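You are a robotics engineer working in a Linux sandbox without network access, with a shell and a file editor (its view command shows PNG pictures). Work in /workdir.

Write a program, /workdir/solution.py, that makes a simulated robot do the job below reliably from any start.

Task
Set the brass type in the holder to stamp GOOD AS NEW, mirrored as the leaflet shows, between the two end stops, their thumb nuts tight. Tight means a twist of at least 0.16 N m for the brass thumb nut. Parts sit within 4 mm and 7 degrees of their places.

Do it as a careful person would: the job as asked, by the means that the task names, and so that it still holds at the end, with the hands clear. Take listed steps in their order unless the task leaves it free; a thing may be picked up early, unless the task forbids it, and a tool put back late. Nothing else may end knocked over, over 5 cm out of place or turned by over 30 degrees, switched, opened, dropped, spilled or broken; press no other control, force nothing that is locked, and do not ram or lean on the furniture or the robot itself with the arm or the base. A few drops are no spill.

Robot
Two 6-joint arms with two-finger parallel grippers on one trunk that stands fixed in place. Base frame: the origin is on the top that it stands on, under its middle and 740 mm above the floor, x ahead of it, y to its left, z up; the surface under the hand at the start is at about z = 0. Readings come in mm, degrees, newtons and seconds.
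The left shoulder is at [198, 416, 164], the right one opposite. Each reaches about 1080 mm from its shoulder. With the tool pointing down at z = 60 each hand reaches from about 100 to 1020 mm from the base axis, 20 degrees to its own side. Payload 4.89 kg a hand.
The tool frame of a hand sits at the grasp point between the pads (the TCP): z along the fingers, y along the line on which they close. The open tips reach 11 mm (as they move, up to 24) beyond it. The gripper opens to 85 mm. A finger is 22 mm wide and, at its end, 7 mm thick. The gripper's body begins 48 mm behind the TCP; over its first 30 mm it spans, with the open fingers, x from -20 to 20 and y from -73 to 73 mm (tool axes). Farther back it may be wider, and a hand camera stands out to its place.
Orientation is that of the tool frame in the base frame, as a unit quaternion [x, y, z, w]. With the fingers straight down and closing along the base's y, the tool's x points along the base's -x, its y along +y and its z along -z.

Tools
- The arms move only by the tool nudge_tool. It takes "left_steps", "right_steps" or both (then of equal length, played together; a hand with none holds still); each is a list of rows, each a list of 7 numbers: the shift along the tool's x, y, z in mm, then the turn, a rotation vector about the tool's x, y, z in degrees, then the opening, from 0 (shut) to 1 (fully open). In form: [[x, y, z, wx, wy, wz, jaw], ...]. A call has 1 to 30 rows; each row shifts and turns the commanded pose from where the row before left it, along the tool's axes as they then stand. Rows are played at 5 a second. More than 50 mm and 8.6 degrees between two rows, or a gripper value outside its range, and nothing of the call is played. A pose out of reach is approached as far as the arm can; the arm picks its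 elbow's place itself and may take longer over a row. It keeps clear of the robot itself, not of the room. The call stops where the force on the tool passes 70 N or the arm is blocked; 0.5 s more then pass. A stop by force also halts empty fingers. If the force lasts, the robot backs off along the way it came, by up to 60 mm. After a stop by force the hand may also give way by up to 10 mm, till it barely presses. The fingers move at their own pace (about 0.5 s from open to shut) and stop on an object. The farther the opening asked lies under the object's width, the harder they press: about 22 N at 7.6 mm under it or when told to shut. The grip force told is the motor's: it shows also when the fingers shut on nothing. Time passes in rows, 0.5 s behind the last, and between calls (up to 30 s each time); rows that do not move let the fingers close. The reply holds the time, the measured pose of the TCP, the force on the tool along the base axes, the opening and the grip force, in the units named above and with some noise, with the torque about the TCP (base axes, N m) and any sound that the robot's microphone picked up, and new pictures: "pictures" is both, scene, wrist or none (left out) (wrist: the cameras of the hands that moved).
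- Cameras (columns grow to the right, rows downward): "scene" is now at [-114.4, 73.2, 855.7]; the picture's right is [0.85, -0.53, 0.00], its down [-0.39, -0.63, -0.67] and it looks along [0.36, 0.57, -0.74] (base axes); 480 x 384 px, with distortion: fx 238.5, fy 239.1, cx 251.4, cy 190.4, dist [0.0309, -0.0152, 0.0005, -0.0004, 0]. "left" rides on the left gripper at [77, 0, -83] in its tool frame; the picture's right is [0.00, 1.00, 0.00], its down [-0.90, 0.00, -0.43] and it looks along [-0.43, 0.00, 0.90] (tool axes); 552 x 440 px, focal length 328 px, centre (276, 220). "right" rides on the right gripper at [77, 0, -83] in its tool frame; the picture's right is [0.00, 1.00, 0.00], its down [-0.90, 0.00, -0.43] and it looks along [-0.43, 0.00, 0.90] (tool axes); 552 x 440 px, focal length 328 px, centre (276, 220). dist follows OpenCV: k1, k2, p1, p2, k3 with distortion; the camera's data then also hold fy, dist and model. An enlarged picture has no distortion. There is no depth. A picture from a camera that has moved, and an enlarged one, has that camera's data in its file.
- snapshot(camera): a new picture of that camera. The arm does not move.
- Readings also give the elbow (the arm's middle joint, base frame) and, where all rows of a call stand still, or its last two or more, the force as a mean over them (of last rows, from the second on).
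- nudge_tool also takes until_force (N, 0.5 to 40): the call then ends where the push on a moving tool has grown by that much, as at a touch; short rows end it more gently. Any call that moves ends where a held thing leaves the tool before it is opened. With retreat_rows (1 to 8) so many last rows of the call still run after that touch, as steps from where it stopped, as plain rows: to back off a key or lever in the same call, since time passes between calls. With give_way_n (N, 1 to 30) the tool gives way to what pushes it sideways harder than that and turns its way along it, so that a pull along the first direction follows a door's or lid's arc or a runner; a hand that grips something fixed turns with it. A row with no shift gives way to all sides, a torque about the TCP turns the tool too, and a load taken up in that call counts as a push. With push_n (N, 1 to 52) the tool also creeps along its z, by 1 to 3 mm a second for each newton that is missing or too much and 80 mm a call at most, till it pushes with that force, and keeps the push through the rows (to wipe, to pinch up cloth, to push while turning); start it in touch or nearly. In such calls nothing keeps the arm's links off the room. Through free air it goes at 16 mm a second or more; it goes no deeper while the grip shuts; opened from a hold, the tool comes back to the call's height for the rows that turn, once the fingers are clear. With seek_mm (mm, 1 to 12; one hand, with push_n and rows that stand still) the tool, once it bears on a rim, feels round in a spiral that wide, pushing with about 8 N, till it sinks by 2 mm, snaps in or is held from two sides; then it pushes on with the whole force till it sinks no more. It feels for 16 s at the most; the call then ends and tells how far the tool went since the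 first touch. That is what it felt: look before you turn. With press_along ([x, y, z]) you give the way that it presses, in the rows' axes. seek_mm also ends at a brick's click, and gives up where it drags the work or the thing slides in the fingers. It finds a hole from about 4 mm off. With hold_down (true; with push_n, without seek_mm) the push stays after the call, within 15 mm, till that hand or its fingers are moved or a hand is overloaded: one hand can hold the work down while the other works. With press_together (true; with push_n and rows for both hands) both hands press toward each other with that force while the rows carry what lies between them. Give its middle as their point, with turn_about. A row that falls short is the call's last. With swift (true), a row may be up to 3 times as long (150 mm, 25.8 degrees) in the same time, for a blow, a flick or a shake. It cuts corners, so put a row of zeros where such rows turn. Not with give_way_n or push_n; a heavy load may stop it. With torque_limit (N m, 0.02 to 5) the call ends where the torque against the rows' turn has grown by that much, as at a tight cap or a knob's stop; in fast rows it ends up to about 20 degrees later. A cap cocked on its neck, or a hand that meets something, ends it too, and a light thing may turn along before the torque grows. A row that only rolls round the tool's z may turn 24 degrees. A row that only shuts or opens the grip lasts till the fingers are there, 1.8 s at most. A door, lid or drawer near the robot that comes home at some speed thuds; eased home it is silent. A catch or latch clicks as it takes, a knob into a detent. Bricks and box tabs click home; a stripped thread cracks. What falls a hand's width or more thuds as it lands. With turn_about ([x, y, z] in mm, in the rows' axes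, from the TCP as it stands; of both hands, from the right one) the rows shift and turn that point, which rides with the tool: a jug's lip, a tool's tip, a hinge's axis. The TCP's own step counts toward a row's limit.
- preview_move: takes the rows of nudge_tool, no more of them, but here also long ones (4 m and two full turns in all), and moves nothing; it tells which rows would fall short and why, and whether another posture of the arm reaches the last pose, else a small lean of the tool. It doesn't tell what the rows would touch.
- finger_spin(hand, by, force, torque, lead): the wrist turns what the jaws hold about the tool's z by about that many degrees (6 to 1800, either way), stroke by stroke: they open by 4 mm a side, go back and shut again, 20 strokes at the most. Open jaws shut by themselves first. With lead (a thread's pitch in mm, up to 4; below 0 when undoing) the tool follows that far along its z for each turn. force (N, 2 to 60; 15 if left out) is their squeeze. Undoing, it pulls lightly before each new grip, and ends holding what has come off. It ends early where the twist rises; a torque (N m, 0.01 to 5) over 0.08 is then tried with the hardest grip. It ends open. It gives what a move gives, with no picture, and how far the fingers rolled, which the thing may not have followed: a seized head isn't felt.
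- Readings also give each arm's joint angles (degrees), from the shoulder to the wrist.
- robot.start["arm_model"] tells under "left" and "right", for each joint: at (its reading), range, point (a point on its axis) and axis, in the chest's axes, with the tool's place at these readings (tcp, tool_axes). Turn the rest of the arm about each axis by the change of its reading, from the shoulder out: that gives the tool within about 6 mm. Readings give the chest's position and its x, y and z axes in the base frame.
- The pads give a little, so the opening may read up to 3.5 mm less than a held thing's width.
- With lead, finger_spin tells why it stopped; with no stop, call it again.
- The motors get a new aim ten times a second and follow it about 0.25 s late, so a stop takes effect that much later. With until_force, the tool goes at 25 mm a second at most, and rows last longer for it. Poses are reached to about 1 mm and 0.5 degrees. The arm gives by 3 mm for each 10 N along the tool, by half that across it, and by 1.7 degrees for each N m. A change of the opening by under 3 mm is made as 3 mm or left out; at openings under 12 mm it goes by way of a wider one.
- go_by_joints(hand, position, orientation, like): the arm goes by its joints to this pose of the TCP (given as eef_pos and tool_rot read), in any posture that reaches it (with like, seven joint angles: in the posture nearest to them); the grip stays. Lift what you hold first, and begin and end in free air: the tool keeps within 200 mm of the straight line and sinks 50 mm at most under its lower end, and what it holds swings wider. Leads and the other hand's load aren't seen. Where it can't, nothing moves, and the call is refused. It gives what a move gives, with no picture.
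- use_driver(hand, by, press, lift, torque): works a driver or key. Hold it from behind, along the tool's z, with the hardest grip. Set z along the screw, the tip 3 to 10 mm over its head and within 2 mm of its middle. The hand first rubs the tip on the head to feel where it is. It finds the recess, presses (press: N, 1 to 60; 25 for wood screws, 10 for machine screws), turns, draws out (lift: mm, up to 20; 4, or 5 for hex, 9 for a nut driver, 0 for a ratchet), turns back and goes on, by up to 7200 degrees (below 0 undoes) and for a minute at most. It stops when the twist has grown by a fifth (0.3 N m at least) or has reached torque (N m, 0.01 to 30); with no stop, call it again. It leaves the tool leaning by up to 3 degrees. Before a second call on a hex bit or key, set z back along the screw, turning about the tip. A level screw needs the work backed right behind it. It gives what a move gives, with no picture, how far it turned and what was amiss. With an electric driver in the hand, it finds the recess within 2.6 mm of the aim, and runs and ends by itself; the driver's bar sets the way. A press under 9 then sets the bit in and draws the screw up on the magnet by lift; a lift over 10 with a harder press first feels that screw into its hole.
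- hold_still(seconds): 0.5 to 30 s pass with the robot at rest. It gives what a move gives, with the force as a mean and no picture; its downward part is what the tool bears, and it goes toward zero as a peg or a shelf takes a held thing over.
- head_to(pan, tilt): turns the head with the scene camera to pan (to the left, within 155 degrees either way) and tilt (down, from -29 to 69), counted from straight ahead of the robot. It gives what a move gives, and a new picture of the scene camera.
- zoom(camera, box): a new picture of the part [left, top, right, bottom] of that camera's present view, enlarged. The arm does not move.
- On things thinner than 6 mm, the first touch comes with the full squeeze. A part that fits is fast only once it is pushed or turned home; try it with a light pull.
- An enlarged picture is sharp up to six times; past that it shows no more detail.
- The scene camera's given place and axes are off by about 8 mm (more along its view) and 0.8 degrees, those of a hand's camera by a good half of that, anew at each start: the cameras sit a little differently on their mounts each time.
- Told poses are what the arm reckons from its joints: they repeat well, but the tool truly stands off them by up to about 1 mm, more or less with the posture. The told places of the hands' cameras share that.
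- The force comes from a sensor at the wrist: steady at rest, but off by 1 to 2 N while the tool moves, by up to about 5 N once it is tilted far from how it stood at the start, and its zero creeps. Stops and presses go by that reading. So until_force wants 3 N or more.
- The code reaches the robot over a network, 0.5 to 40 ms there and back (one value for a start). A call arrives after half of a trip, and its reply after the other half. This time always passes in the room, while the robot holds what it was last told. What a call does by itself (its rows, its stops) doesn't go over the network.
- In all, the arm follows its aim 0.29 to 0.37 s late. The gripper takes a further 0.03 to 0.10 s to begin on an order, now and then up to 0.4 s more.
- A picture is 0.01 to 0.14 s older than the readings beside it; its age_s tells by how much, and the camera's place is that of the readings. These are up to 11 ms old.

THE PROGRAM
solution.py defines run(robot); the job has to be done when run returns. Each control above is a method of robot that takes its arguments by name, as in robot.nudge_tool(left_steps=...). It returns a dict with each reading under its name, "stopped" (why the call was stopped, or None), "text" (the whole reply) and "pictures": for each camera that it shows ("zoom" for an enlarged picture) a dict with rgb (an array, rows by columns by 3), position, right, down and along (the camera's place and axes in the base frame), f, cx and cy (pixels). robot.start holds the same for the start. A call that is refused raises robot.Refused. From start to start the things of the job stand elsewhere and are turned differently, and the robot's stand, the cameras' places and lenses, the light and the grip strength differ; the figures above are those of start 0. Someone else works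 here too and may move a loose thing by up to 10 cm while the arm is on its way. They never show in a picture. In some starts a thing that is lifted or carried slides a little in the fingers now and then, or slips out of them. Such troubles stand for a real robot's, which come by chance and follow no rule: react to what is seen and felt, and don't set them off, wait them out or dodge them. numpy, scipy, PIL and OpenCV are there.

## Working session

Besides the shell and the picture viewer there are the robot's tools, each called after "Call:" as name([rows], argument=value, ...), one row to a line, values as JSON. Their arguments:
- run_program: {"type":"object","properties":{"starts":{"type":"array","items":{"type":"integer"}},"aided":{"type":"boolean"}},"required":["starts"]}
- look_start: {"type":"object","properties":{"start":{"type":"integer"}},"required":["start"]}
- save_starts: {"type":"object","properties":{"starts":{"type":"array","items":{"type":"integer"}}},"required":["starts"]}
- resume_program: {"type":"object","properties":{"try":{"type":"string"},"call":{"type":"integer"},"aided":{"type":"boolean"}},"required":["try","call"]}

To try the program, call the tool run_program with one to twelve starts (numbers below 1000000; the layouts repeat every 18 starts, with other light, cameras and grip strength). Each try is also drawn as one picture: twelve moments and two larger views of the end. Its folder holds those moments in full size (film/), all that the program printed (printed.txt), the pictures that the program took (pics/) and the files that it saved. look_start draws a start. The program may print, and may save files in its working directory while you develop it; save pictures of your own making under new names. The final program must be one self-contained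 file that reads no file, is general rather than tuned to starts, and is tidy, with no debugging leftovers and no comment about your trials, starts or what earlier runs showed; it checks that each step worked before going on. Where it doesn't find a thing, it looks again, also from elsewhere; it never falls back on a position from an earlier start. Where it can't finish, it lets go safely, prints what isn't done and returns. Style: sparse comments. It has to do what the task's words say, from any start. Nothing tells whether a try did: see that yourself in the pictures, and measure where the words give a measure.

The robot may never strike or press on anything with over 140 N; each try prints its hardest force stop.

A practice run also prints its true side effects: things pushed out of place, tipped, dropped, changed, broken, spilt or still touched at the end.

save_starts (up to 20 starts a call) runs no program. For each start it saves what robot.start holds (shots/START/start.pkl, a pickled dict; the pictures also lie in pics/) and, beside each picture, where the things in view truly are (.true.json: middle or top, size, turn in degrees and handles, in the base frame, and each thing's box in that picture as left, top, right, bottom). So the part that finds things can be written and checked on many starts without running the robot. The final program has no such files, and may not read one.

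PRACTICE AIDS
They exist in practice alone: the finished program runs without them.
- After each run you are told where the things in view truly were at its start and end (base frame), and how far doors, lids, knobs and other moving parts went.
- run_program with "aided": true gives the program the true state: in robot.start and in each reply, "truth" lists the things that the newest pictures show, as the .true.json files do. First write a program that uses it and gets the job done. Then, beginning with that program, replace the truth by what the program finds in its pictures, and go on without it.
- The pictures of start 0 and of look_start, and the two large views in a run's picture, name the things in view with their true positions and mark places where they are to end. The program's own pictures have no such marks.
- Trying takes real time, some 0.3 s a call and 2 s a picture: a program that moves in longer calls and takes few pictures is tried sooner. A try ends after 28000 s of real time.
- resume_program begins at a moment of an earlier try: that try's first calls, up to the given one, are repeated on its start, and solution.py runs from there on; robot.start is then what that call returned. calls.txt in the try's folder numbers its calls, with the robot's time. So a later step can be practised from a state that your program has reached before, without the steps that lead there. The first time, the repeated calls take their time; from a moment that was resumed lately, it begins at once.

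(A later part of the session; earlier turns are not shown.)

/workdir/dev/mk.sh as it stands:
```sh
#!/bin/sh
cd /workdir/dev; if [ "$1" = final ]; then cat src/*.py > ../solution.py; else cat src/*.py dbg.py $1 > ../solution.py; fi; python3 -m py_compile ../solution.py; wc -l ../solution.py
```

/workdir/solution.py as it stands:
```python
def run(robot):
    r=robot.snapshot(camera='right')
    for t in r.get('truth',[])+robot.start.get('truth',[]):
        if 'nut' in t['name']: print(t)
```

```bash
cd /workdir/dev; ./mk.sh; cat src/a_base.py src/b_view.py src/c_arm.py
```

```text
2083 ../solution.py
"""Sets mirrored brass type in the holder, between two end stops held by thumb nuts."""
import itertools
from functools import cached_property, lru_cache

import cv2
import numpy as np
from scipy import ndimage
from scipy.spatial.transform import Rotation

UP = np.array([0.0, 0.0, 1.0])


def vec(*values):
    return np.array(values, float)


def norm(v):
    return float(np.linalg.norm(v))


def wrap(angle, period=360):
    return (angle + period / 2) % period - period / 2


def turn(rotvec):
    return cv2.Rodrigues(np.radians(np.asarray(rotvec, float)))[0]


def rz(angle):
    return turn([0, 0, angle])


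def heading(v):
    return float(np.degrees(np.arctan2(v[1], v[0])))


def angle_between(a, b):
    return float(np.degrees(np.arccos(np.clip(np.dot(a, b) / norm(a) / norm(b), -1, 1))))


class Pose:
    def __init__(self, p=(0, 0, 0), R=None):
        self.p = np.array(p, float)
        self.R = np.eye(3) if R is None else np.array(R, float)

    def __call__(self, points):
        return np.asarray(points, float) @ self.R.T + self.p

    def __mul__(self, other):
        return Pose(self(other.p), self.R @ other.R)

    def inv(self):
        return Pose(-self.R.T @ self.p, self.R.T)

    def shifted(self, by):
        return Pose(self.p + by, self.R)

    def at_height(self, z):
        return Pose([self.p[0], self.p[1], z], self.R)

    @property
    def yaw(self):
        return heading(self.R[:, 1]) - 90


def tool_axes(yaw, tilt=0.0):
    """Fingers down, camera side towards yaw; a positive tilt lifts the camera side."""
    return rz(yaw) @ np.diag([1.0, -1.0, -1.0]) @ turn([0, tilt, 0])


def yaw_tilt(R):
    yaw = heading(R[:, 1]) + 90
    level = tool_axes(yaw).T @ R
    return yaw, float(np.degrees(np.arctan2(level[0, 2], level[2, 2])))


class Failed(Exception):
    """A step did not work."""


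# ---------------------------------------------------------------- pictures

WIDTH, HEIGHT = 552, 440
MOUNT = Pose([77, 0, -83], turn([0, -25.47, 0]) @ rz(90))
MOUNT_SIGMA = vec(4, 4, 6, 0.4, 0.4, 0.4)


def small_move(x):
    return Pose(x[:3], turn(x[3:6]))


class View:
    """A picture of a hand camera, with the arm's correction for that camera's mount."""

    def __init__(self, picture, arm):
        self.arm, self.opening = arm, arm.width
        self.raw = picture["rgb"]
        axes = np.column_stack([picture[k] for k in ("right", "down", "along")])
        self.tool = Pose(arm.pose.p, Rotation.from_matrix(axes @ MOUNT.R.T).as_matrix())
        self.told = self.tool * MOUNT
        self.f, self.blurs, self.held = picture["f"], {}, []
        self.centre = vec(picture["cx"], picture["cy"]) - 0.5

    def camera(self, error=None):
        return self.told * small_move(self.arm.mount_error if error is None else error)

    def project(self, points, error=None):
        q = self.camera(error).inv()(points)
        return self.centre + self.f * q[..., :2] / np.maximum(q[..., 2:], 1.0)

    def on_plane(self, uv, z):
        cam = self.camera()
        xy = (np.asarray(uv, float) - self.centre) / self.f
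        rays = np.concatenate([xy, np.ones_like(xy[..., :1])], -1) @ cam.R.T
        return cam.p + rays * (z - cam.p[2]) / np.minimum(rays[..., 2:], -1e-3)

    def scale(self, point):
        return self.f / max(self.camera().inv()(point)[2], 1.0)

    def inside(self, points, error=None, margin=5):
        uv = self.project(points, error)
        return (uv >= margin).all(-1) & (uv < vec(WIDTH, HEIGHT) - margin).all(-1)

    def shows(self, points):
        return self.inside(points) & (sample(self.gripper, self.project(points)) < 0.5)

    def blurred(self, channel, sigma):
        if (channel, sigma) not in self.blurs:
            self.blurs[channel, sigma] = cv2.GaussianBlur(getattr(self, channel), (0, 0), sigma)
        return self.blurs[channel, sigma]

    def rectify(self, image, pose, half, step):
        """The image laid on the x-y plane of pose; rows run along x, columns along y."""
        n = np.round(np.broadcast_to(half, 2) / step).astype(int)
        cam = self.camera().inv() * pose
        K = np.array([[self.f, 0, self.centre[0]], [0, self.f, self.centre[1]], [0, 0, 1]])
        H = K @ np.column_stack([cam.R[:, 1] * step, cam.R[:, 0] * step, cam([*(-n * step), 0])])
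        return cv2.warpPerspective(image, H, (2 * n[1] + 1, 2 * n[0] + 1),
                                   flags=cv2.INTER_LINEAR | cv2.WARP_INVERSE_MAP)

    @property
    def rgb(self):
        return cv2.GaussianBlur(self.raw.astype(np.float32), (0, 0), 0.7) * self.arm.white

    @cached_property
    def light(self):
        return np.log(self.rgb.mean(2) + 12)

    @cached_property
    def green(self):
        return self.rgb[..., 1].copy()

    @cached_property
    def red(self):
        r, g, b = cv2.split(self.rgb)
        return (r - np.maximum(g, b)) / (r + 25)

    @cached_property
    def yellow(self):
        r, g, b = cv2.split(self.rgb)
        return (np.minimum(r, 1.45 * g) - b) / (r + 15)

    @cached_property
    def glare(self):
        """1 where brass mirrors a lamp and so loses its colour."""
        return ((cv2.blur(self.raw, (3, 3))[..., 0] > 240) & (self.yellow > 0.03)).astype(np.float32)

    @cached_property
    def gripper(self):
        mask = np.zeros((HEIGHT, WIDTH), np.uint8)
        for box in finger_boxes(self.opening) + self.held:
            cv2.fillConvexPoly(mask, outline(self.project(self.tool(box.corners(1.0)))), 1)
        return mask


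def outline(uv):
    return cv2.convexHull(np.round(np.clip(uv, -9000, 9000)).astype(np.int32))


def sample(image, uv):
    uv = np.asarray(uv, float)
    flat = uv.reshape(-1, 2)
    values = ndimage.map_coordinates(image, [flat[:, 1], flat[:, 0]], np.float32, order=1, mode="nearest")
    return values.reshape(uv.shape[:-1])


def blobs(mask, least):
    count, labels, stats, _ = cv2.connectedComponentsWithStats(mask.astype(np.uint8))
    for i in range(1, count):
        if stats[i, cv2.CC_STAT_AREA] >= least:
            x, y, w, h = stats[i, :4]
            yield np.argwhere(labels[y:y + h, x:x + w] == i)[:, ::-1] + vec(x, y)


class Box:
    def __init__(self, pose, size):
        self.pose, self.half = pose, np.array(size, float) / 2

    @classmethod
    def between(cls, low, high, frame=Pose()):
        low, high = np.array(low, float), np.array(high, float)
        return cls(frame * Pose((low + high) / 2), abs(high - low))

    def corners(self, grow=0.0):
        return self.pose(np.array(list(itertools.product((-1, 1), repeat=3))) * (self.half + grow))

    def distance(self, points):
        d = abs(self.pose.inv()(points)) - self.half
        return np.linalg.norm(np.maximum(d, 0), axis=-1) + np.minimum(d.max(-1), 0)

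    def hides(self, points, eye):
        inv = self.pose.inv()
        start = inv(points)
        ray = inv(eye) - start
        ray = np.where(abs(ray) < 1e-9, 1e-9, ray)
        a, b = (-self.half - start) / ray, (self.half - start) / ray
        return np.maximum(np.minimum(a, b).max(-1), 0) < np.minimum(np.maximum(a, b).min(-1), 1)

    def skin(self, step):
        grid = [np.linspace(-h, h, int(2 * h / step) + 2) for h in self.half]
        points = np.stack(np.meshgrid(*grid), -1).reshape(-1, 3)
        return self.pose(points[(abs(points) >= self.half - 1e-6).any(1)])


def tip_reach(opening):
    """How far the finger tips stand beyond the TCP."""
    return float(np.sqrt(57.15 ** 2 - (opening / 2 - 5) ** 2) - 32.6)


@lru_cache(64)
def finger_boxes(opening):
    y, z = opening / 2, tip_reach(opening)
    boxes = []
    for s in (-1, 1):
        boxes += [Box.between([-11, s * y, z - 38], [11, s * (y + 7), z]),
                  Box.between([-8, s * (y + 7), z - 38], [8, s * (y + 13), z - 8]),
                  Box.between([-18, s * y, z - 66], [18, s * (y + 30), z - 40])]
    return boxes


@lru_cache(64)
def gripper_boxes(opening):
    side = max(45, opening / 2 + 31)
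    return finger_boxes(opening) + [Box.between([-20, -side, -78], [20, side, -48]),
                                    Box.between([-42, -45, -190], [42, 45, -78]),
                                    Box.between([40, -22, -125], [100, 22, -72])]


class Edges:
    """Points on a model's edges. Seen from outside, the channel is higher on the left where sign is 1."""

    def __init__(self):
        self.points, self.tangents = np.zeros((0, 3)), np.zeros((0, 3))
        self.signs, self.channels = np.zeros(0), np.zeros(0, "U8")

    def add(self, points, tangents, channel, sign):
        self.points = np.vstack([self.points, points])
        self.tangents = np.vstack([self.tangents, np.broadcast_to(tangents, points.shape)])
        self.signs = np.append(self.signs, [sign] * len(points))
        self.channels = np.append(self.channels, [channel] * len(points))
        return self

    def line(self, a, b, count, channel="light", sign=0, trim=1.0):
        a, b = np.array(a, float), np.array(b, float)
        along = (b - a) / norm(b - a)
        return self.add(np.linspace(a + trim * along, b - trim * along, count), along, channel, sign)

    def circle(self, centre, radius, count, channel="light", sign=0):
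        a = np.arange(count) * 2 * np.pi / count
        ring = np.column_stack([np.cos(a), np.sin(a), 0 * a])
        return self.add(np.array(centre) + radius * ring, np.cross(UP, ring), channel, sign)

    def where(self, keep):
        out = Edges()
        for name, value in vars(self).items():
            setattr(out, name, value[keep])
        return out


def find_edges(view, edges, pose, error, reach):
    """The image edge nearest to each model point: which were found, where, and their normals."""
    points = pose(edges.points)
    uv = view.project(points, error)
    along = view.project(pose(edges.points + 0.1 * edges.tangents), error) - uv
    along /= np.linalg.norm(along, axis=1, keepdims=True) + 1e-9
    normal = np.column_stack([along[:, 1], -along[:, 0]])
    scale = view.scale(points.mean(0))
    span = int(max(reach * scale, 2) * 2) + 3
    s = np.arange(-span, span + 1) / 2
    across = uv[:, None, None] + s[:, None, None] * normal[:, None, None] + vec(-2, 0, 2)[:, None] * along[:, None, None]
    profile = sample(view.light, across).mean(2)
    linear = np.exp(profile)
    for channel in set(edges.channels) - {"light"}:
        rows = edges.channels == channel
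        profile[rows] = sample(getattr(view, channel), across[rows]).mean(2)
        linear[rows] *= profile[rows]
    slope, steep = profile[:, 4:] - profile[:, :-4], linear[:, 4:] - linear[:, :-4]
    rows, last = np.arange(len(uv)), slope.shape[1] - 1
    best = (np.where(edges.signs[:, None] == 0, abs(slope), slope * edges.signs[:, None])
            * (1 - 0.5 * (s[2:-2] / s[-1]) ** 2)).argmax(1)
    signs = np.where(edges.signs == 0, np.sign(slope[rows, best]), edges.signs)
    found = (slope[rows, best] * signs > 0.04) & (best > 0) & (best < last) & view.inside(points, error)
    for _ in range(5):
        best = np.clip(best, 1, last - 1)
        a, b, c = (steep[rows, best + k] * signs for k in (-1, 0, 1))
        offset = s[best + 2] + 0.25 * np.clip((a - c) / np.minimum(a - 2 * b + c, -1e-6), -2, 2)
        best = best + np.argmax([b, a, c], 0).choose([0, -1, 1])
    return found, uv + offset[:, None] * normal, normal, scale


def fit_edges(sights, x0, sigma, reaches):
    """Fits x so that the edges lie on those in the pictures. A sight is (view, edges, place), where
    place(x) gives the model's pose and the mount's error. Returns x and the share of edges that match."""
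    x0, sigma = np.array(x0, float), np.array(sigma, float)
    x = x0.copy()
    sights = [s for s in sights if len(s[1].points)]
    if not sights:
        return x, 0.0
    for reach in reaches:
        hits = [find_edges(view, edges, *place(x), reach) for view, edges, place in sights]

        def misses(x):
            out = []
            for (view, edges, place), (found, uv, normal, scale) in zip(sights, hits):
                pose, error = place(x)
                miss = (view.project(pose(edges.points[found]), error) - uv[found]) * normal[found]
                out.append(miss.sum(1) / scale)
            return np.concatenate(out)

        r = misses(x)
        J = np.column_stack([(misses(x + 0.01 * e) - r) / 0.01 for e in np.eye(len(x))])
        step = np.zeros(len(x))
        for width in (reach, reach / 2, reach / 3, reach / 4, reach / 4):
            w = 1 / (1 + ((r + J @ step) / width) ** 2) ** 2 / 0.3 ** 2
            step = -np.linalg.solve((J.T * w) @ J + np.diag(sigma ** -2), (J.T * w) @ r + (x - x0) * sigma ** -2)
        x += step
    near = max(0.35, 1.0 / hits[0][3])
    return x, float((abs(misses(x)) < near).sum() / sum(len(s[1].points) for s in sights))


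# ---------------------------------------------------------------- arms

CARRY_Z, HIGH_Z = 92, 370
FOCAL = 327.5


class Arm:
    def __init__(self, robot, side):
        self.robot, self.side = robot, side
        self.outward = 1 if side == "left" else -1
        model = robot.start["arm_model"][side]
        chest = Pose(robot.start["chest position"], np.array(robot.start["chest axes"]).T)
        used = [i for i, (low, high) in enumerate(model["range"]) if high > low]
        self.used = used
        self.q_model = np.array(model["at"])[used]
        self.limits = np.array(model["range"])[used]
        self.axes = np.array(model["axis"])[used] @ chest.R.T
        self.pivots = chest(model["point"])[used]
        self.base = self.pivots[0, :2]
        self.read(robot.start)
        self.tool_model = self.pose
        self.jaw = min(self.width / 85, 1.0)
        self.mount_error = np.zeros(6)
        self.white = np.ones(3, np.float32)
        self.calibrated = self.parked = False

    def read(self, reply):
        side = self.side
        self.pose = Pose(reply[side + "_eef_pos"], Rotation.from_quat(reply[side + "_tool_rot"]).as_matrix())
        self.force = np.array(reply[side + "_contact_force"], float)
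        self.torque = np.array(reply[side + "_ft_torque"], float)
        self.width = float(reply[side + "_grip_width"])
        self.q = np.array(reply[side + "_joint angles"], float)[self.used]
        self.reply = reply
        return reply

    @property
    def flipped(self):
        return bool(self.q[4] < 0)

    def forward(self, q):
        pose, axes, pivots = Pose(), [], []
        for axis, pivot, angle in zip(self.axes, self.pivots, q - self.q_model):
            axes.append(pose.R @ axis)
            pivots.append(pose(pivot))
            R = turn(axis * angle)
            pose = pose * Pose(pivot - R @ pivot, R)
        return pose * self.tool_model, np.array(axes), np.array(pivots)

    def bearing(self, p):
        """The direction of the arm's plane when the upright tool is over p."""
        d = p[:2] - self.base
        return heading(d) + self.outward * np.degrees(np.arcsin(min(134 / norm(d), 0.95)))

    def joints(self, goal, flipped=False):
        """The joint angles for goal, or None when it is out of the arm's range."""
        q = vec(-self.outward * self.bearing(goal.p), 10, 110, -60 if flipped else 120, -90 if flipped else 90, 0)
        q[5] = wrap(self.outward * (yaw_tilt(goal.R)[0] - 180) + q[0] + 180 * flipped)
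        for _ in range(25):
            pose, axes, pivots = self.forward(q)
            miss = np.r_[goal.p - pose.p, 200 * cv2.Rodrigues(goal.R @ pose.R.T)[0].ravel()]
            if norm(miss) < 0.5:
                q[5] = wrap(q[5])
                inside = (q > self.limits[:, 0] + 3).all() and (q < self.limits[:, 1] - 3).all()
                return q if inside and q[2] > 14 and (q[4] < 0) == flipped else None
            J = np.vstack([np.cross(axes, pose.p - pivots).T, 200 * axes.T])
            step = np.degrees(np.linalg.solve(J.T @ J + 25 * np.eye(6), J.T @ miss))
            q = q + step * min(1, 25 / abs(step).max())
        return None

    def rows(self, poses):
        last, rows = self.pose, []
        for pose in poses:
            step = last.inv() * pose
            rows.append([*step.p.tolist(), *np.degrees(cv2.Rodrigues(step.R)[0].ravel()).tolist(), float(self.jaw)])
            last = pose
        return rows

    def play(self, poses, settle=2, **options):
        """Moves through the poses, one to a row. Returns why it stopped, or None."""
        poses = list(poses) + [poses[-1]] * settle
        while poses:
            rows = self.rows(divided(self.pose, poses[0], 49, 8.5)[:-1] + poses)
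            poses = poses[30 - (len(rows) - len(poses)):]
            stopped = self.read(self.robot.nudge_tool(**{self.side + "_steps": rows[:30]}, **options))["stopped"]
            if stopped:
                return stopped
        return None

    def move(self, goal, step=40, settle=2, **options):
        return self.play(divided(self.pose, goal, step, 8), settle, **options)

    def set_opening(self, opening):
        self.jaw = float(np.clip(opening / 85, 0, 1))
        self.play([self.pose], settle=3)

    def rest(self, seconds=0.5):
        self.read(self.robot.hold_still(seconds=seconds))

    def line(self, a, b, via):
        """Points from a to b, by way of the given ones or else round the bases and the mast."""
        s = np.linspace(0, 1, 60)
        if len(via):
            corners = np.vstack([a, via, b])[:, :2]
            length = np.r_[0, np.cumsum(np.linalg.norm(np.diff(corners, axis=0), axis=1) + 1e-6)]
            return np.column_stack([np.interp(s, length / length[-1], c) for c in corners.T] + [a[2] + s * (b[2] - a[2])])
        for bulge in range(0, 200, 20):
            line = a + np.outer(s, b - a) + np.outer(np.sin(np.pi * s), [bulge, 0, 0])
            if all(np.linalg.norm(line[:, :2] - c, axis=1).min() > min(r, norm(a[:2] - c), norm(b[:2] - c)) - 1
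                   for c, r in ((self.base, 260), (vec(0, 0), 210), (self.base * [1, -1], 220))):
                break
        return line

    def route(self, start, goal, roll, via):
        """Poses from start to goal, turning the way round that the wrist's roll asks for."""
        a, b = start.p, goal.p
        (yaw0, tilt0), (yaw1, tilt1) = yaw_tilt(start.R), yaw_tilt(goal.R)
        twist = wrap(yaw1 - self.bearing(b) - yaw0 + self.bearing(a))
        twist += 360 * round((self.outward * roll - twist) / 360)
        poses = [Pose(p, tool_axes(yaw0 - self.bearing(a) + self.bearing(p) + twist * k, tilt0 + (tilt1 - tilt0) * k))
                 for p, k in zip(self.line(a, b, via), np.linspace(0, 1, 60))]
        return thinned(poses)

    def path(self, goal, level=CARRY_Z, via=(), start=None):
        """Up to the level, across and down to goal. None when goal is out of range."""
        q0 = self.q if start is None else self.joints(start, self.flipped)
        q1 = self.joints(goal, self.flipped)
        if q0 is None or q1 is None:
            return None
        start = start or self.pose
        a, b = start.at_height(max(start.p[2], level)), goal.at_height(max(goal.p[2], level))
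        poses = divided(start, a, 40, 8) if a.p[2] > start.p[2] + 1 else []
        poses += self.route(a, b, q1[5] - q0[5], via)
        return poses + (divided(b, goal, 40, 8) if b.p[2] > goal.p[2] + 1 else [])

    def allows(self, poses):
        """Asks the robot whether it can go through these poses, with the fingers as they stand."""
        keep = np.unique(np.linspace(0, len(poses) - 1, 30).round().astype(int))
        rows = self.rows([poses[i] for i in keep])
        try:
            return "fall short" not in self.robot.preview_move(**{self.side + "_steps": rows})["text"]
        except self.robot.Refused:
            return False

    def find_path(self, goal, then=(), level=CARRY_Z, via=()):
        wide = [(self.pose.p + goal.p) / 2 + [80, 0, 0]]
        for height, way in itertools.product(sorted({level, CARRY_Z}, reverse=True), [via] * bool(len(via)) + [(), wide]):
            poses = self.path(goal, height, way)
            if poses is None or self.allows(poses + list(then)):
                return poses
        return None

    def travel(self, goal, level=CARRY_Z, via=()):
        poses = self.find_path(goal, level=level, via=via)
        if poses is None:
            raise Failed(f"the {self.side} arm finds no way to {goal.p.round()}")
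        self.follow(poses)

    def follow(self, poses):
        stopped = self.play(poses)
        if not stopped and 1.5 < norm(self.pose.p - poses[-1].p) < 25:
            stopped = self.move(poses[-1])
        if stopped or norm(self.pose.p - poses[-1].p) > 4:
            raise Failed(f"the {self.side} arm fell short of {poses[-1].p.round()}: {stopped}")

    def rise(self, z):
        if self.pose.p[2] < z - 1:
            self.move(self.pose.at_height(z))

    def swing(self):
        """An arc round the left base, from the bench to behind the robot."""
        return [Pose([*(self.base + (rz(a) @ [450, 0, 0])[:2]), 400], tool_axes(a + 160)) for a in range(45, 151, 5)]

    def park(self):
        self.set_wrist(False)
        if self.side == "left":
            self.travel(self.swing()[0], HIGH_Z)
            self.follow(self.swing()[1:])
        else:
            self.travel(Pose([420, -330, 400], tool_axes(180)), HIGH_Z)
        self.parked = True

    def unpark(self):
        if self.parked and self.side == "left":
            self.follow(self.swing()[-2::-1])
        self.parked = False

    def set_wrist(self, flipped):
        """The flipped wrist lets the left hand work close to its own base."""
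        if flipped == self.flipped:
            return
        there = Pose([*(self.base + [270, 180]), 130], tool_axes(180 + self.bearing(vec(*self.base, 0) + [270, 180, 0]) + 90))
        self.travel(there)
        like = np.insert(self.joints(there, flipped), 2, 0)
        self.read(self.robot.go_by_joints(hand=self.side, position=there.p.tolist(), like=like.tolist(),
                                          orientation=Rotation.from_matrix(there.R).as_quat().tolist()))
        if flipped != self.flipped:
            raise Failed("the wrist did not turn over")

    def snap(self):
        return View(self.robot.snapshot(camera=self.side)["pictures"][self.side], self)

    def zoom(self, uv, times):
        half = vec(WIDTH, HEIGHT) / times / 2
        centre = np.clip(uv, half, vec(WIDTH, HEIGHT) - half)
        box = [int(round(v)) for v in (*(centre - half), *(centre + half))]
        return View(self.robot.zoom(camera=self.side, box=box)["pictures"]["zoom"], self)

    def zoom_on(self, point, span):
        """An enlarged picture about span millimetres high, round the point."""
        q = (self.pose * MOUNT * small_move(self.mount_error)).inv()(point)
        uv = vec(WIDTH, HEIGHT) / 2 + FOCAL * q[:2] / max(q[2], 1)
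        return self.zoom(uv, float(np.clip(HEIGHT * q[2] / FOCAL / span, 1.02, 5)))


def divided(start, goal, step, turn_step):
    rotvec = np.degrees(cv2.Rodrigues(start.R.T @ goal.R)[0].ravel())
    n = int(max(1, np.ceil(norm(goal.p - start.p) / step), np.ceil(norm(rotvec) / turn_step)))
    return [Pose(start.p + (goal.p - start.p) * k / n, start.R @ turn(rotvec * k / n)) for k in range(1, n + 1)]


def thinned(poses):
    """As few of the poses as the limits of a row allow."""
    kept = [poses[0]]
    for pose, following in zip(poses[1:], poses[2:]):
        step = kept[-1].inv() * following
        if norm(step.p) > 47 or np.degrees(norm(cv2.Rodrigues(step.R)[0])) > 8.3:
            kept += divided(kept[-1], pose, 47, 8.3)
    return kept[1:] + divided(kept[-1], poses[-1], 47, 8.3)


def looking_at(point, yaw, distance, tilt=0.0, slant=15.0):
    """The tool's pose that has the point at that distance from the camera, slant degrees off the tool's z."""
    ray = vec(-np.sin(np.radians(slant)), 0, np.cos(np.radians(slant)))
    R = tool_axes(yaw, tilt)
    return Pose(point - R @ (MOUNT.p + distance * ray), R)
```

```bash
cd /workdir/dev; cat src/d_holder.py src/e_calib.py src/f_parts.py
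```

```text
# ---------------------------------------------------------------- the holder
# Its frame stands on the bench: x across the channel, away from the red strip; y along it, to the left.

PLATE_Z, FLOOR_Z, LOW_RAIL_Z, HIGH_RAIL_Z, STUD_Z, STRIP_Z = 8.0, 22.0, 26.0, 32.0, 43.0, 8.45
STUD_Y, LINE_END, HOLDER_END = 133.3, 95.3, 151.4


def strip_edges():
    corners = [[-33.1, -100, STRIP_Z], [-23, -100, STRIP_Z], [-23, 100, STRIP_Z], [-33.1, 100, STRIP_Z]]
    edges = Edges()
    for i, count in enumerate((8, 30, 8, 30)):
        edges.line(corners[i], corners[(i + 1) % 4], count, "red", 1)
    return edges


def holder_edges():
    edges = strip_edges()
    for s in (-1, 1):
        edges.circle([0, s * STUD_Y, STUD_Z], 2.05, 20, sign=-1)
        for x in (12.45, 20.1):
            edges.line([s * x, -LINE_END, HIGH_RAIL_Z], [s * x, LINE_END, HIGH_RAIL_Z], 30)
        for t in (-1, 1):
            edges.circle([s * 28, t * 135, 10.8], 3, 12, sign=1)
            for x in (12.45, 20.1):
                edges.line([s * x, t * (LINE_END + 4), LOW_RAIL_Z], [s * x, t * HOLDER_END, LOW_RAIL_Z], 10)
            for y, z in ((LINE_END, HIGH_RAIL_Z), (HOLDER_END, LOW_RAIL_Z)):
                edges.line([s * 12.45, t * y, z], [s * 20.1, t * y, z], 4)
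    return edges


def holder_boxes(holder):
    boxes = [Box.between([-36, -HOLDER_END, 0], [36, HOLDER_END, PLATE_Z], holder),
             Box.between([-20, -HOLDER_END, 0], [20, HOLDER_END, FLOOR_Z], holder)]
    for s in (-1, 1):
        boxes += [Box.between([s * 12.5, -HOLDER_END, 0], [s * 20, HOLDER_END, LOW_RAIL_Z - 0.1], holder),
                  Box.between([s * 12.5, -LINE_END, 0], [s * 20, LINE_END, HIGH_RAIL_Z - 0.1], holder),
                  Box.between([-3, s * STUD_Y - 3, 0], [3, s * STUD_Y + 3, STUD_Z - 0.1], holder)]
    return boxes


@lru_cache(None)
def holder_skin():
    return np.vstack([box.skin(3) for box in holder_boxes(Pose())])


def unhidden(view, points, boxes):
    eye, seen = view.camera().p, view.shows(points)
    nearer = points + 0.4 * (eye - points) / np.linalg.norm(eye - points, axis=1, keepdims=True)
    for box in boxes:
        seen &= ~box.hides(nearer, eye)
    return seen


def in_sight(view, edges, pose, boxes=()):
    return edges.where(unhidden(view, pose(edges.points), boxes))


def adjusted(pose, x):
    """The pose shifted by x[:3] along its own axes and turned by x[3] about its z."""
    return pose * Pose(x[:3], rz(x[3]))


def spot_holder(view):
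    """The holder's pose from its red strip, or None."""
    found = []
    for uv in itertools.chain(*(blobs(view.red > level, 120) for level in (0.2, 0.32))):
        points = view.on_plane(uv, STRIP_Z)[:, :2]
        centre = points.mean(0)
        along = np.linalg.svd(points - centre, full_matrices=False)[2][0]
        length, width = (points - centre) @ along, (points - centre) @ vec(along[1], -along[0])
        if not (180 < np.ptp(length) < 235 and 5 < np.ptp(width) < 30):
            continue
        centre += along * (length.max() + length.min()) / 2
        for side, shift in itertools.product((0, 180), (24, 28, 32)):
            pose = Pose([*centre, 0], rz(heading(along) - 90 + side)) * Pose([shift, 0, 0])
            for edges, reaches in ((strip_edges(), (8, 5, 3)), (holder_edges(), (1.5, 1.2))):
                sight = (view, in_sight(view, edges, pose, holder_boxes(pose)), lambda x: (adjusted(pose, x), None))
                x, share = fit_edges([sight], np.zeros(4), [9, 9, 6, 3], reaches)
                pose = adjusted(pose, x)
            if len(sight[1].points) > 150:
                found.append((share, pose))
    share, pose = max(found, key=lambda f: f[0], default=(0, None))
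    return pose if share > 0.45 else None


# ---------------------------------------------------------------- camera calibration


def pad_edges(opening):
    y, tip = opening / 2 + 0.07, tip_reach(opening) + (0.55 if opening > 60 else 0)
    top = tip - 37.4
    edges = Edges()
    for s in (-1, 1):
        edges.line([11, s * (y + 6.6), top], [11, s * (y + 6.6), tip - 3], 14)
        edges.line([11, s * (y + 1.55), top], [11, s * (y + 1.55), tip - 3], 14, sign=-s)
        edges.line([11, s * (y + 1.55), top], [11, s * (y + 6.6), top], 6, sign=s, trim=0.7)
        edges.line([-11, s * y, top], [-11, s * y, tip - 4], 14, sign=s)
        edges.line([-7, s * y, tip], [7, s * y, tip], 8, sign=s)
        edges.line([10, s * (y + 0.5), tip - 2], [10, s * (y + 6.6), tip - 2], 6, sign=s)
        edges.line([-11, s * y, top], [-11, s * (y + 2), top], 3, sign=-s, trim=0.5)
    return edges


def edge_score(view, edges, pose, shifts, blur):
    """How well the edges lie on those in the picture, for each shift of the pose."""
    points = pose(edges.points)
    along = view.project(pose(edges.points + 0.1 * edges.tangents)) - view.project(points)
    along /= np.linalg.norm(along, axis=1, keepdims=True) + 1e-9
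    width = max(blur * view.scale(points.mean(0)), 1.0)
    across = width * np.column_stack([along[:, 1], -along[:, 0]])
    uv = view.project(points + shifts[:, None])
    score = np.zeros(len(shifts))
    for channel in set(edges.channels):
        rows = edges.channels == channel
        image = view.blurred(channel, round(width / 2, 1))
        slope = sample(image, uv[:, rows] + across[rows]) - sample(image, uv[:, rows] - across[rows])
        score += np.tanh(np.where(edges.signs[rows] == 0, abs(slope), slope * edges.signs[rows]) / 0.25).sum(1)
    return score / max(len(points), 1)


def grid(*axes):
    return np.stack(np.meshgrid(*axes, indexing="ij"), -1).reshape(-1, len(axes))


def balance_white(view):
    """Gains that make the bench's top a mid grey."""
    pixels = cv2.blur(view.raw.astype(np.float32), (5, 5))[:280:4, ::4].reshape(-1, 3) + 1
    pixels = pixels[pixels.min(1) > np.percentile(pixels.min(1), 50)]
    view.arm.white = (170 / np.median(pixels, 0)).astype(np.float32)


def calibrate(arm):
    """Finds how the camera sits on its mount from the edges of the finger pads, against several backgrounds."""
    start, best = arm.pose, (0.0, None)
    arm.set_opening(85)
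    balance_white(arm.snap())
    for yaw in (0, 60, -60, 120, -120):
        pose = Pose(start.p, rz(yaw) @ start.R)
        if arm.find_path(pose):
            arm.jaw = 1.0
            arm.travel(pose)
            views = [arm.zoom([u, 345], 2.2) for u in (120, WIDTH - 120)]
            arm.set_opening(30)
            error, share = fit_mount(views + [arm.zoom([WIDTH / 2, 330], 1.8)])
            best = max(best, (share, error), key=lambda fit: fit[0])
            if share > 0.93:
                break
    if best[0] < 0.55:
        raise Failed(f"the {arm.side} camera does not show the fingers clearly")
    arm.mount_error, arm.calibrated = best[1], True


def fit_mount(views):
    near = views[-1]
    shifts = grid(np.arange(-14, 14.1, 1.4), np.arange(-14, 14.1, 1.4), np.arange(-24, 24.1, 3))
    score = edge_score(near, pad_edges(near.opening), near.tool, -shifts @ near.told.R.T, 1.2)
    first = np.r_[shifts[score.argmax()], 0, 0, 0]
    sights = [(v, pad_edges(v.opening).where(v.inside(v.tool(pad_edges(v.opening).points), first)),
               lambda x, v=v: (v.tool, x)) for v in views]
    x, _ = fit_edges(sights[-1:], first, MOUNT_SIGMA, (1.5, 1.2, 1))
    return fit_edges(sights, np.r_[x[:3], 0, 0, 0], MOUNT_SIGMA, (1.5, 1.2, 1, 0.7, 0.5, 0.4))


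# ---------------------------------------------------------------- parts
# A part's frame sits at its middle and is parallel to the holder's once the part is set.

LETTERS = dict(G=19, O=20, D=18, A=17, S=14, N=16, E=15, W=24, I=12, L=13, M=22)
SIZES = {kind: vec(21, width, 23) for kind, width in LETTERS.items()}
SIZES.update(space=vec(21, 12, 19), stop=vec(21, 50, 11), nut=vec(23.3, 23.3, 11))
RELIEF, HOLE_Y, BOARD_Z = 2.5, -13.0, 8.0
LEVEL = np.cos(np.radians(6))

# Outlines of the mirrored glyphs, in tenths of a millimetre.
GLYPHS = {
    "G": "-64,-55 -52,-66 -37,-74 -8,-80 28,-76 56,-62 70,-46 81,-16 82,22 72,60 36,61 36,51 56,49 66,31 70,7 "
         "68,-8 62,-22 52,-31 38,-38 24,-42 -8,-43 -36,-39 -58,-27 -68,-13 -71,12 -65,31 -21,31 -16,12 -8,12 -8,80 "
         "-16,80 -20,66 -72,65 -81,28 -82,-8 -78,-32",
    "O": "-62,-62 -51,-72 -33,-81 -13,-85 16,-85 35,-81 50,-74 65,-62 79,-35 82,-21 82,16 78,35 64,62 53,71 29,82 "
         "7,85 -16,84 -37,79 -57,67 -67,56 -78,33 -82,-1 -78,-34 -72,-48 / -71,-3 -68,17 -58,31 -40,40 -16,44 "
         "22,44 48,38 63,27 71,6 70,-12 66,-23 59,-31 45,-40 20,-45 -18,-45 -45,-39 -55,-34 -64,-25",
    "D": "-82,-74 -73,-75 -69,-56 39,-55 70,-56 75,-75 82,-75 82,13 77,36 66,53 44,68 11,75 -27,73 -40,69 -59,59 "
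         "-73,42 -81,21 / -69,7 -61,24 -41,35 -2,39 27,37 48,30 62,18 69,3 70,-20 -67,-21",
    "A": "-82,-69 -74,-70 -70,-60 82,-14 82,14 -69,60 -74,70 -82,70 -82,14 -74,12 -70,27 -28,16 -28,-31 -29,-36 "
         "-68,-47 -71,-46 -74,-32 -82,-31 / -15,-28 -14,11 57,-10 -14,-31",
    "S": "-76,-54 -31,-54 -32,-45 -55,-41 -60,-38 -67,-25 -71,-12 -71,5 -66,18 -59,26 -46,30 -34,28 -25,21 -4,-29 "
         "8,-44 27,-53 41,-54 59,-51 73,-39 81,-20 83,11 78,44 39,43 40,35 63,28 70,11 71,-4 67,-18 60,-26 45,-29 "
         "37,-25 31,-18 12,28 -4,47 -18,54 -35,55 -53,52 -62,47 -74,35 -82,15 -83,-16",
    "N": "-82,-65 -74,-64 -70,-49 -22,-48 68,-49 72,-50 74,-64 82,-65 82,-22 -21,38 70,38 74,22 82,22 82,65 74,64 "
         "72,52 68,49 -82,49 -82,40 49,-37 -70,-38 -74,-22 -82,-22",
    "E": "-82,-60 -74,-59 -70,-43 67,-42 72,-44 74,-59 82,-60 82,52 41,51 42,44 68,39 70,-10 68,-12 8,-11 8,22 "
         "26,26 26,34 -24,34 -24,26 -5,22 -6,-12 -68,-12 -68,44 -66,47 -38,52 -36,60 -82,59",
    "W": "-82,-46 70,-92 74,-104 82,-105 82,-42 74,-42 72,-57 68,-58 -24,-28 68,6 68,19 -24,52 69,77 72,76 74,61 "
         "82,59 82,105 74,105 72,94 -82,51 -82,39 16,3 -80,-32",
    "I": "-83,-34 -74,-34 -70,-16 62,-16 70,-16 74,-34 82,-35 83,34 74,34 70,16 -33,16 -70,16 -74,34 -82,35",
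    "L": "-83,-49 -75,-50 -71,-37 -67,-36 66,-36 71,-37 73,-48 83,-49 83,6 74,5 69,-11 -68,-11 -70,-10 -70,20 "
         "-68,36 -34,43 -33,50 -82,47",
    "M": "-82,-95 -73,-94 -69,-77 70,-77 74,-95 83,-94 82,-40 -25,-1 82,39 83,95 74,95 70,77 -69,77 -73,94 -82,94 "
         "-82,27 -73,27 -69,45 55,44 -82,-8 -81,-14 54,-64 -67,-65 -71,-64 -74,-47 -81,-46",
}


def strokes(kind):
    return [np.array([pair.split(",") for pair in loop.split()], float) / 10 for loop in GLYPHS[kind].split("/")]


@lru_cache(None)
def glyph_image(kind, step):
    """The glyph's share of each cell, and which cells lie on the face."""
    n, fine = int(17 / step), 8
    size = (2 * n + 1) * fine
    ink, face = np.zeros((2, size, size), np.uint8)

    def cells(xy):
        return np.round(np.array(xy)[:, ::-1] * fine / step + (size - 1) / 2).astype(np.int32)

    cv2.fillPoly(ink, [cells(loop) for loop in strokes(kind)], 255)
    cv2.fillPoly(face, [cells(vec([-1, -1], [1, -1], [1, 1], [-1, 1]) * (SIZES[kind][:2] / 2 - 0.5))], 255)
    ink, face = (cv2.resize(a, (2 * n + 1,) * 2, interpolation=cv2.INTER_AREA) / np.float32(255) for a in (ink, face))
    return cv2.GaussianBlur(ink, (0, 0), 0.6), face


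@lru_cache(None)
def block_edges(kind, sides, face_up):
    """The edges seen from the given side (-1, 0 or 1) along each of the part's axes."""
    high = SIZES[kind] / 2
    low, top = -high, high[2]
    high = high - UP * RELIEF * (kind in LETTERS)
    edges = Edges()
    for i, j in itertools.permutations(range(3), 2):
        k = 3 - i - j
        for s in (-1, 1) if sides[i] else ():
            inner, inked = sides[j] == s, kind in LETTERS and sides[2] == 1
            if inner and i < j:
                continue
            a, b = low.copy(), high.copy()
            a[i] = b[i] = (high if sides[i] > 0 else low)[i]
            a[j] = b[j] = (high if s > 0 else low)[j]
            left = int(np.cross(np.eye(3)[i] * sides[i], np.eye(3)[k])[j] * -s)
            count = int((b[k] - a[k]) / 2.2)
            if (inked and i == 2) or (kind == "stop" and not inner):
                edges.line(a, b, count, "light", -left, 1.5)
            else:
                edges.line(a, b, count // 2 + 1, "light", 0, 2)
                if not inner:
                    edges.line(a, b, count, "yellow", left, 1.5)
    if kind == "stop" and sides[2]:
        edges.circle([0, HOLE_Y, top * sides[2]], 3.6, 28)
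    if kind in LETTERS and sides[2] == 1 and face_up:
        for loop in strokes(kind):
            for a, b in zip(loop, np.roll(loop, -1, 0)):
                if norm(b - a) > 1.5:
                    edges.line([*a, top], [*b, top], int(norm(b - a) / 2) + 1, "light", 1, 0.7)
    return edges


def nut_edges(eye):
    radius, top = SIZES["nut"][0] / 2, SIZES["nut"][2] / 2 * np.sign(eye[2])
    sign = int(np.sign(top))
    near = Edges().circle([0, 0, top], radius, 48, "yellow", sign)
    far = Edges().circle([0, 0, -top], radius, 48, "yellow", sign)
    edges = Edges().circle([0, 0, top], radius, 24).circle([0, 0, top], 3.0, 16)
    for ring, way in ((near, -1), (far, 1)):
        ring = ring.where(way * (ring.points[:, :2] @ eye[:2] - radius ** 2) > 0)
        edges.add(ring.points, ring.tangents, "yellow", sign)
    return edges


@lru_cache(None)
def facets(kind):
    """Points on the part's body, with their outward normals scaled by the area that each stands for."""
    size = SIZES[kind] - UP * RELIEF * (kind in LETTERS)
    if kind == "nut":
        ring = Edges().circle([0, 0, 0], 1, 16).points
        sides = [(ring * size / 2 + UP * z, ring * np.pi * size[0] * size[2] / 32) for z in (-2.7, 2.7)]
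        ends = [(ring * r + UP * s * size[2] / 2, 0 * ring + UP * s * np.pi * size[0] ** 2 / 128) for r in (6, 10) for s in (-1, 1)]
        return tuple(np.vstack(column) for column in zip(*sides, *ends))
    cells = grid([0.5], *[np.linspace(-0.4, 0.4, 5)] * 2)
    points = np.vstack([np.roll(cells * [s, 1, 1], i, 1) for i in range(3) for s in (-1, 1)])
    normals = np.where(abs(points) == 0.5, 2 * points, 0) * size.prod() / size / len(cells)
    return points * size - UP * RELIEF / 2 * (kind in LETTERS), normals


class Part:
    def __init__(self, kind, pose, score=0.0):
        self.kind, self.pose, self.score = kind, pose, score
        self.size = SIZES[kind]
        self.eyes = []
        self.fallen = False

    def moved(self, pose):
        return Part(self.kind, pose, self.score)

    def seen_from(self, eye):
        if all(norm(eye - other) > 80 for other in self.eyes):
            self.eyes = self.eyes + [eye]

    @property
    def clear(self):
        return self.score > (0.5 if self.kind in LETTERS else 0.6)

    @property
    def sure(self):
        return self.clear and len(self.eyes) > 1

    @property
    def box(self):
        return Box(self.pose, self.size)

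    @property
    def height(self):
        return float(np.ptp(self.hull() @ self.pose.R[2]) if self.kind == "nut" else abs(self.pose.R[2]) @ self.size)

    @property
    def ground(self):
        """The height of what it rests on."""
        z = self.pose.p[2] - self.height / 2
        return min((0.0, BOARD_Z, FLOOR_Z, HIGH_RAIL_Z, z), key=lambda level: abs(level - z) + 3 * (level == z))

    def twins(self):
        """The poses that serve just as well. A nut takes the thread only one way up."""
        turns = {"space": [[0, 0, 180], [0, 180, 0], [180, 0, 0]], "O": [[0, 0, 180]], "stop": [[0, 180, 0]]}
        if self.kind == "nut":
            first = heading(self.pose.R[2]) if abs(self.pose.R[2, 2]) < LEVEL else 0
            return [self.pose * Pose(R=rz(first + a)) for a in range(0, 360, 30)]
        return [self.pose] + [self.pose * Pose(R=turn(t)) for t in turns.get(self.kind, [])]

    def reversed(self):
        """The part with its ends changed round, or the nut with its faces."""
        return self.moved(self.pose * Pose(R=turn([180, 0, 0]) if self.kind == "nut" else rz(180)))

    @property
    def face_up(self):
        return self.kind in LETTERS and bool(self.pose.R[2, 2] > 0.9)

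    @property
    def upright(self):
        return any(pose.R[2, 2] > LEVEL for pose in self.twins())

    @property
    def turns_to_go(self):
        """The quarter turns that it lacks to stand upright."""
        return round(1 - max(pose.R[2, 2] for pose in self.twins()))

    def settled(self):
        """The part, standing flat on the bench on the face that is lowest."""
        up = max(np.vstack([self.pose.R.T, -self.pose.R.T]), key=lambda axis: axis[2])
        part = self.moved(Pose(self.pose.p, turn(np.degrees(np.cross(up, UP))) @ self.pose.R))
        return part.moved(part.pose.at_height(part.height / 2))

    def hull(self):
        """Its corners, in its own frame."""
        if self.kind == "nut":
            return np.vstack([Edges().circle([0, 0, s * self.size[2] / 2], self.size[0] / 2, 16).points for s in (-1, 1)])
        return np.minimum(Box(Pose(), self.size).corners(), self.size / 2 - UP * RELIEF * (self.kind in LETTERS))

    def edges(self, view, boxes=()):
        eye = self.pose.inv()(view.camera().p)
        if self.kind == "nut":
            edges = nut_edges(eye)
        else:
            sides = np.sign(eye) * (abs(eye) > self.size / 2 + 0.03 * norm(eye))
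            edges = block_edges(self.kind, tuple(int(s) for s in sides), self.face_up)
        return in_sight(view, edges, self.pose, boxes)

    def glyph_match(self, view):
        ink, face = glyph_image(self.kind, 0.5)
        seen = view.rectify(view.light, self.pose * Pose(UP * (self.size[2] / 2 - 0.6)), 17, 0.5)[face > 0.9]
        return float(np.clip(np.corrcoef(seen + 1e-4 * ink[face > 0.9], ink[face > 0.9])[0, 1] / 0.92, 0, 1.1) ** 2)

    def likeness(self, view, boxes=()):
        """From 0 to 1: whether its faces have the right colours in the picture."""
        points, normals = facets(self.kind)
        eye = self.pose.inv()(view.camera().p)
        seen = (normals @ eye > 0.3 * norm(eye) * np.linalg.norm(normals, axis=1)) & unhidden(view, self.pose(points), boxes)
        if seen.sum() < 10:
            return 0.0
        if self.face_up:
            return self.glyph_match(view)
        uv = view.project(self.pose(points[seen]))
        yellow, light = sample(view.yellow, uv), sample(view.light, uv)
        if self.kind == "stop":
            return float(((yellow < 0.25) & (light < 4.9)).mean())
        brass = np.clip((yellow - 0.35) / 0.2 + 3 * sample(view.glare, uv), 0, 1)
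        if self.kind not in LETTERS:
            return float(brass.mean() ** 0.5)
        faces, values = np.sign(normals[seen]) @ [1, 2, 3], []
        for face in set(faces):
            ink = ((yellow < 0.38) & (light < 4.5))[faces == face]
            if len(ink) > 9 and face == 3:
                values.append(min(ink.mean() / 0.35, 1) * (0.85 + 0.25 * self.glyph_match(view)))
            elif len(ink) > 9:
                values.append(min(1.4 - 2.5 * ink.mean(), brass[faces == face].mean() ** 0.25))
        return float(max(min(values, default=0), 0))

    def fitted(self, view, sigma=(4, 4, 1, 0, 0, 8), reaches=(2, 1.5, 1, 0.7, 0.5), frame=None, boxes=()):
        """The part, shifted and turned along the frame's axes to lie on its edges in the picture."""
        about = Pose(self.pose.p, frame)
        local = about.inv() * self.pose
        sight = (view, self.edges(view, boxes), lambda x: (about * small_move(x) * local, None))
        x, share = fit_edges([sight], np.zeros(6), np.maximum(sigma, 1e-3), reaches)
        part = self.moved(about * small_move(x) * local)
        part.score = share * part.likeness(view, boxes) * min(len(sight[1].points) / 50, 1)
        return part


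def apart(a, b):
    return norm(a.pose.p[:2] - b.pose.p[:2])


def attitudes(kind):
    """The ways in which a part other than a letter can lie."""
    return [turn(t) for t in ([0, 0, 0], [0, 90, 0], [90, 0, 0])[:dict(space=3, stop=2, nut=1)[kind]]]


def grounds_under(view, uv, holder):
    """The heights on which a thing in that place of the picture may rest: bench, wooden board or holder."""
    grounds = []
    for z, inner, outer in ((PLATE_Z, 22, 40), (FLOOR_Z, 0, 14), (HIGH_RAIL_Z, 0, 22)):
        x, y, _ = abs(holder.inv()(view.on_plane(uv, z + 15)))
        grounds += [z] * bool(inner <= x < outer and y < HOLDER_END + 5)
    if grounds and grounds != [PLATE_Z]:
        return grounds
    ring = Edges().circle(view.on_plane(uv, 14), 23, 48).points
    ring = view.project(ring[view.shows(ring)])
    yellow = sample(view.yellow, ring)[sample(view.light, ring) > 4.3]
    wood, grey = ((yellow > 0.25) & (yellow < 0.6)).sum(), (yellow < 0.25).sum()
    return [0.0] * bool(3 * grey >= wood) + (grounds or [BOARD_Z] * bool(3 * wood >= grey))


@lru_cache(None)
def glyph_bank():
    names, inks, faces = [], [], []
    for kind, yaw in itertools.product(LETTERS, range(0, 360, 6)):
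        ink, face = (cv2.warpAffine(a, cv2.getRotationMatrix2D((17, 17), yaw, 1), (35, 35)).ravel()
                     for a in glyph_image(kind, 1.0))
        ink = ink - face @ ink / face.sum()
        names.append((kind, yaw))
        inks.append(face * ink / np.sqrt(face @ ink ** 2))
        faces.append(face)
    return names, np.array(inks), np.array(faces)


def glyph_spots(view):
    """Places in the picture with thin bright yellowish strokes on a dark ground."""
    scale = view.scale(view.on_plane([WIDTH / 2, HEIGHT / 2], 27))
    shrink = min(2.0 / scale, 1.0)
    light, yellow = (cv2.resize(a, None, fx=shrink, fy=shrink, interpolation=cv2.INTER_AREA) for a in (view.light, view.yellow))
    k = scale * shrink
    ground = cv2.morphologyEx(light, cv2.MORPH_OPEN, np.ones((int(3.2 * k) * 2 + 1,) * 2))
    ink = cv2.GaussianBlur(((light - ground > 0.45) & (ground < 4.7) & (yellow > 0.2)).astype(np.float32), (0, 0), 6 * k)
    peaks = (ink > 0.1) & (ink == cv2.dilate(ink, np.ones((int(6 * k) * 2 + 1,) * 2)))
    spots = np.argwhere(peaks)[:, ::-1] / shrink
    return spots[sample(view.gripper, spots) < 0.5]


def read_letter(view, uv, ground):
    """The upright letter at that place of the picture, or None."""
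    top = view.on_plane(uv, ground + 23)
    patch = view.rectify(view.blurred("green", round(0.3 * view.scale(top), 1) + 0.1), Pose(top), 23, 1.0)
    windows = np.lib.stride_tricks.sliding_window_view(patch - patch.mean(), (35, 35)).reshape(-1, 35 * 35).T
    names, inks, faces = glyph_bank()
    spread = faces @ windows ** 2 - (faces @ windows) ** 2 / faces.sum(1, keepdims=True)
    match = inks @ windows / np.sqrt(np.maximum(spread, 0) + 1e3)
    tried = []
    for i in np.argsort(-match.max(1))[:40]:
        kind, yaw = names[i]
        fresh = all(p.kind != kind or abs(wrap(p.pose.yaw - yaw)) > 30 for p in tried)
        if fresh and match[i].max() > max(0.6, match.max() - 0.12) and len(tried) < 4:
            shift = np.array(divmod(match[i].argmax(), 13)) - 6
            tried.append(Part(kind, Pose(top + [*shift, -11.5], rz(yaw))).fitted(view, reaches=(1.2, 1, 0.7, 0.5)))
    return max(tried, key=lambda p: p.likeness(view) + 0.3 * p.score, default=None)


def match_outline(view, uv, ground, kinds):
    """Parts of these kinds, lying so that their outline is like that of the patch of pixels."""
    eye = view.camera().p
    ways = Edges().circle([0, 0, 0], 1, 24).points[:, :2]
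    extent = (view.on_plane(outline(uv)[:, 0], ground)[:, :2] @ ways.T).max(0)
    spins = np.array([rz(yaw) for yaw in range(0, 360, 6)])
    guesses = []
    for kind in kinds:
        for R, top_only in itertools.product(attitudes(kind), (False, True) if kind == "space" else (False,)):
            part = Part(kind, Pose(R=R))
            centre = view.on_plane(uv.mean(0), ground + part.height / 2)
            corners = part.pose(part.hull())
            rays = centre + corners[(corners[:, 2] > 0) | (not top_only)] @ spins.transpose(0, 2, 1) - eye
            miss = extent - ((eye + rays * (ground - eye[2]) / rays[..., 2:])[..., :2] @ ways.T).max(1)
            shifts = miss @ ways / 12
            miss -= shifts @ ways.T
            cost = miss.std(1) + 0.5 * abs(miss.mean(1))
            lowest = np.flatnonzero((cost <= np.roll(cost, 1)) & (cost < np.roll(cost, -1)))
            lowest = lowest[np.argsort(cost[lowest])][:1 if kind == "nut" else 2]
            guesses += [(cost[i], part.moved(Pose(centre + [*shifts[i], 0], spins[i] @ R))) for i in lowest]
    least = min(cost for cost, _ in guesses)
    return [part for cost, part in guesses if cost < min(least + 0.6, 2.5)]


def patches(view):
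    """Patches of pixels that may be brass parts or end stops, with the kinds they may be."""
    area = view.scale(view.on_plane([WIDTH / 2, HEIGHT / 2], 10)) ** 2
    free = view.gripper == 0
    masks = [(view.yellow + view.glare > level, ["space", "nut"]) for level in (0.3, 0.56)]
    masks += [((view.light < level) & (view.yellow < 0.3), ["stop"]) for level in (4.2, 4.55, 4.85)]
    for mask, kinds in masks:
        for uv in blobs(cv2.morphologyEx((mask & free).astype(np.uint8), cv2.MORPH_OPEN, np.ones((3, 3))), 100 * area):
            if len(uv) < 2500 * area:
                yield uv, kinds


def find_parts(view, holder, expected=()):
    """The loose parts that the picture shows, but for letters that have fallen over."""
    found = [read_letter(view, uv, z) for uv in glyph_spots(view) for z in grounds_under(view, uv, holder)]
    found = [p for p in found if p and p.score > 0.4]
    shapes = [outline(view.project(p.box.corners(2))) for p in found]
    for uv, kinds in patches(view):
        if all(cv2.pointPolygonTest(shape, uv.mean(0), False) < 0 for shape in shapes):
            for z in grounds_under(view, uv.mean(0), holder):
                found += [p.fitted(view) for p in match_outline(view, uv, z, kinds)]
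    found += [p.fitted(view) for p in expected if view.inside(p.pose.p)]
    found += [p.reversed().fitted(view) for p in found if p.kind == "stop" and p.score > 0.3]
    parts, skin = [], holder(holder_skin())
    for part in sorted(found, key=lambda p: -p.score):
        if part.score > 0.4 and all(apart(part, p) > 11 for p in parts) and part.box.distance(skin).min() > -2.5:
            parts.append(part)
    return parts
```

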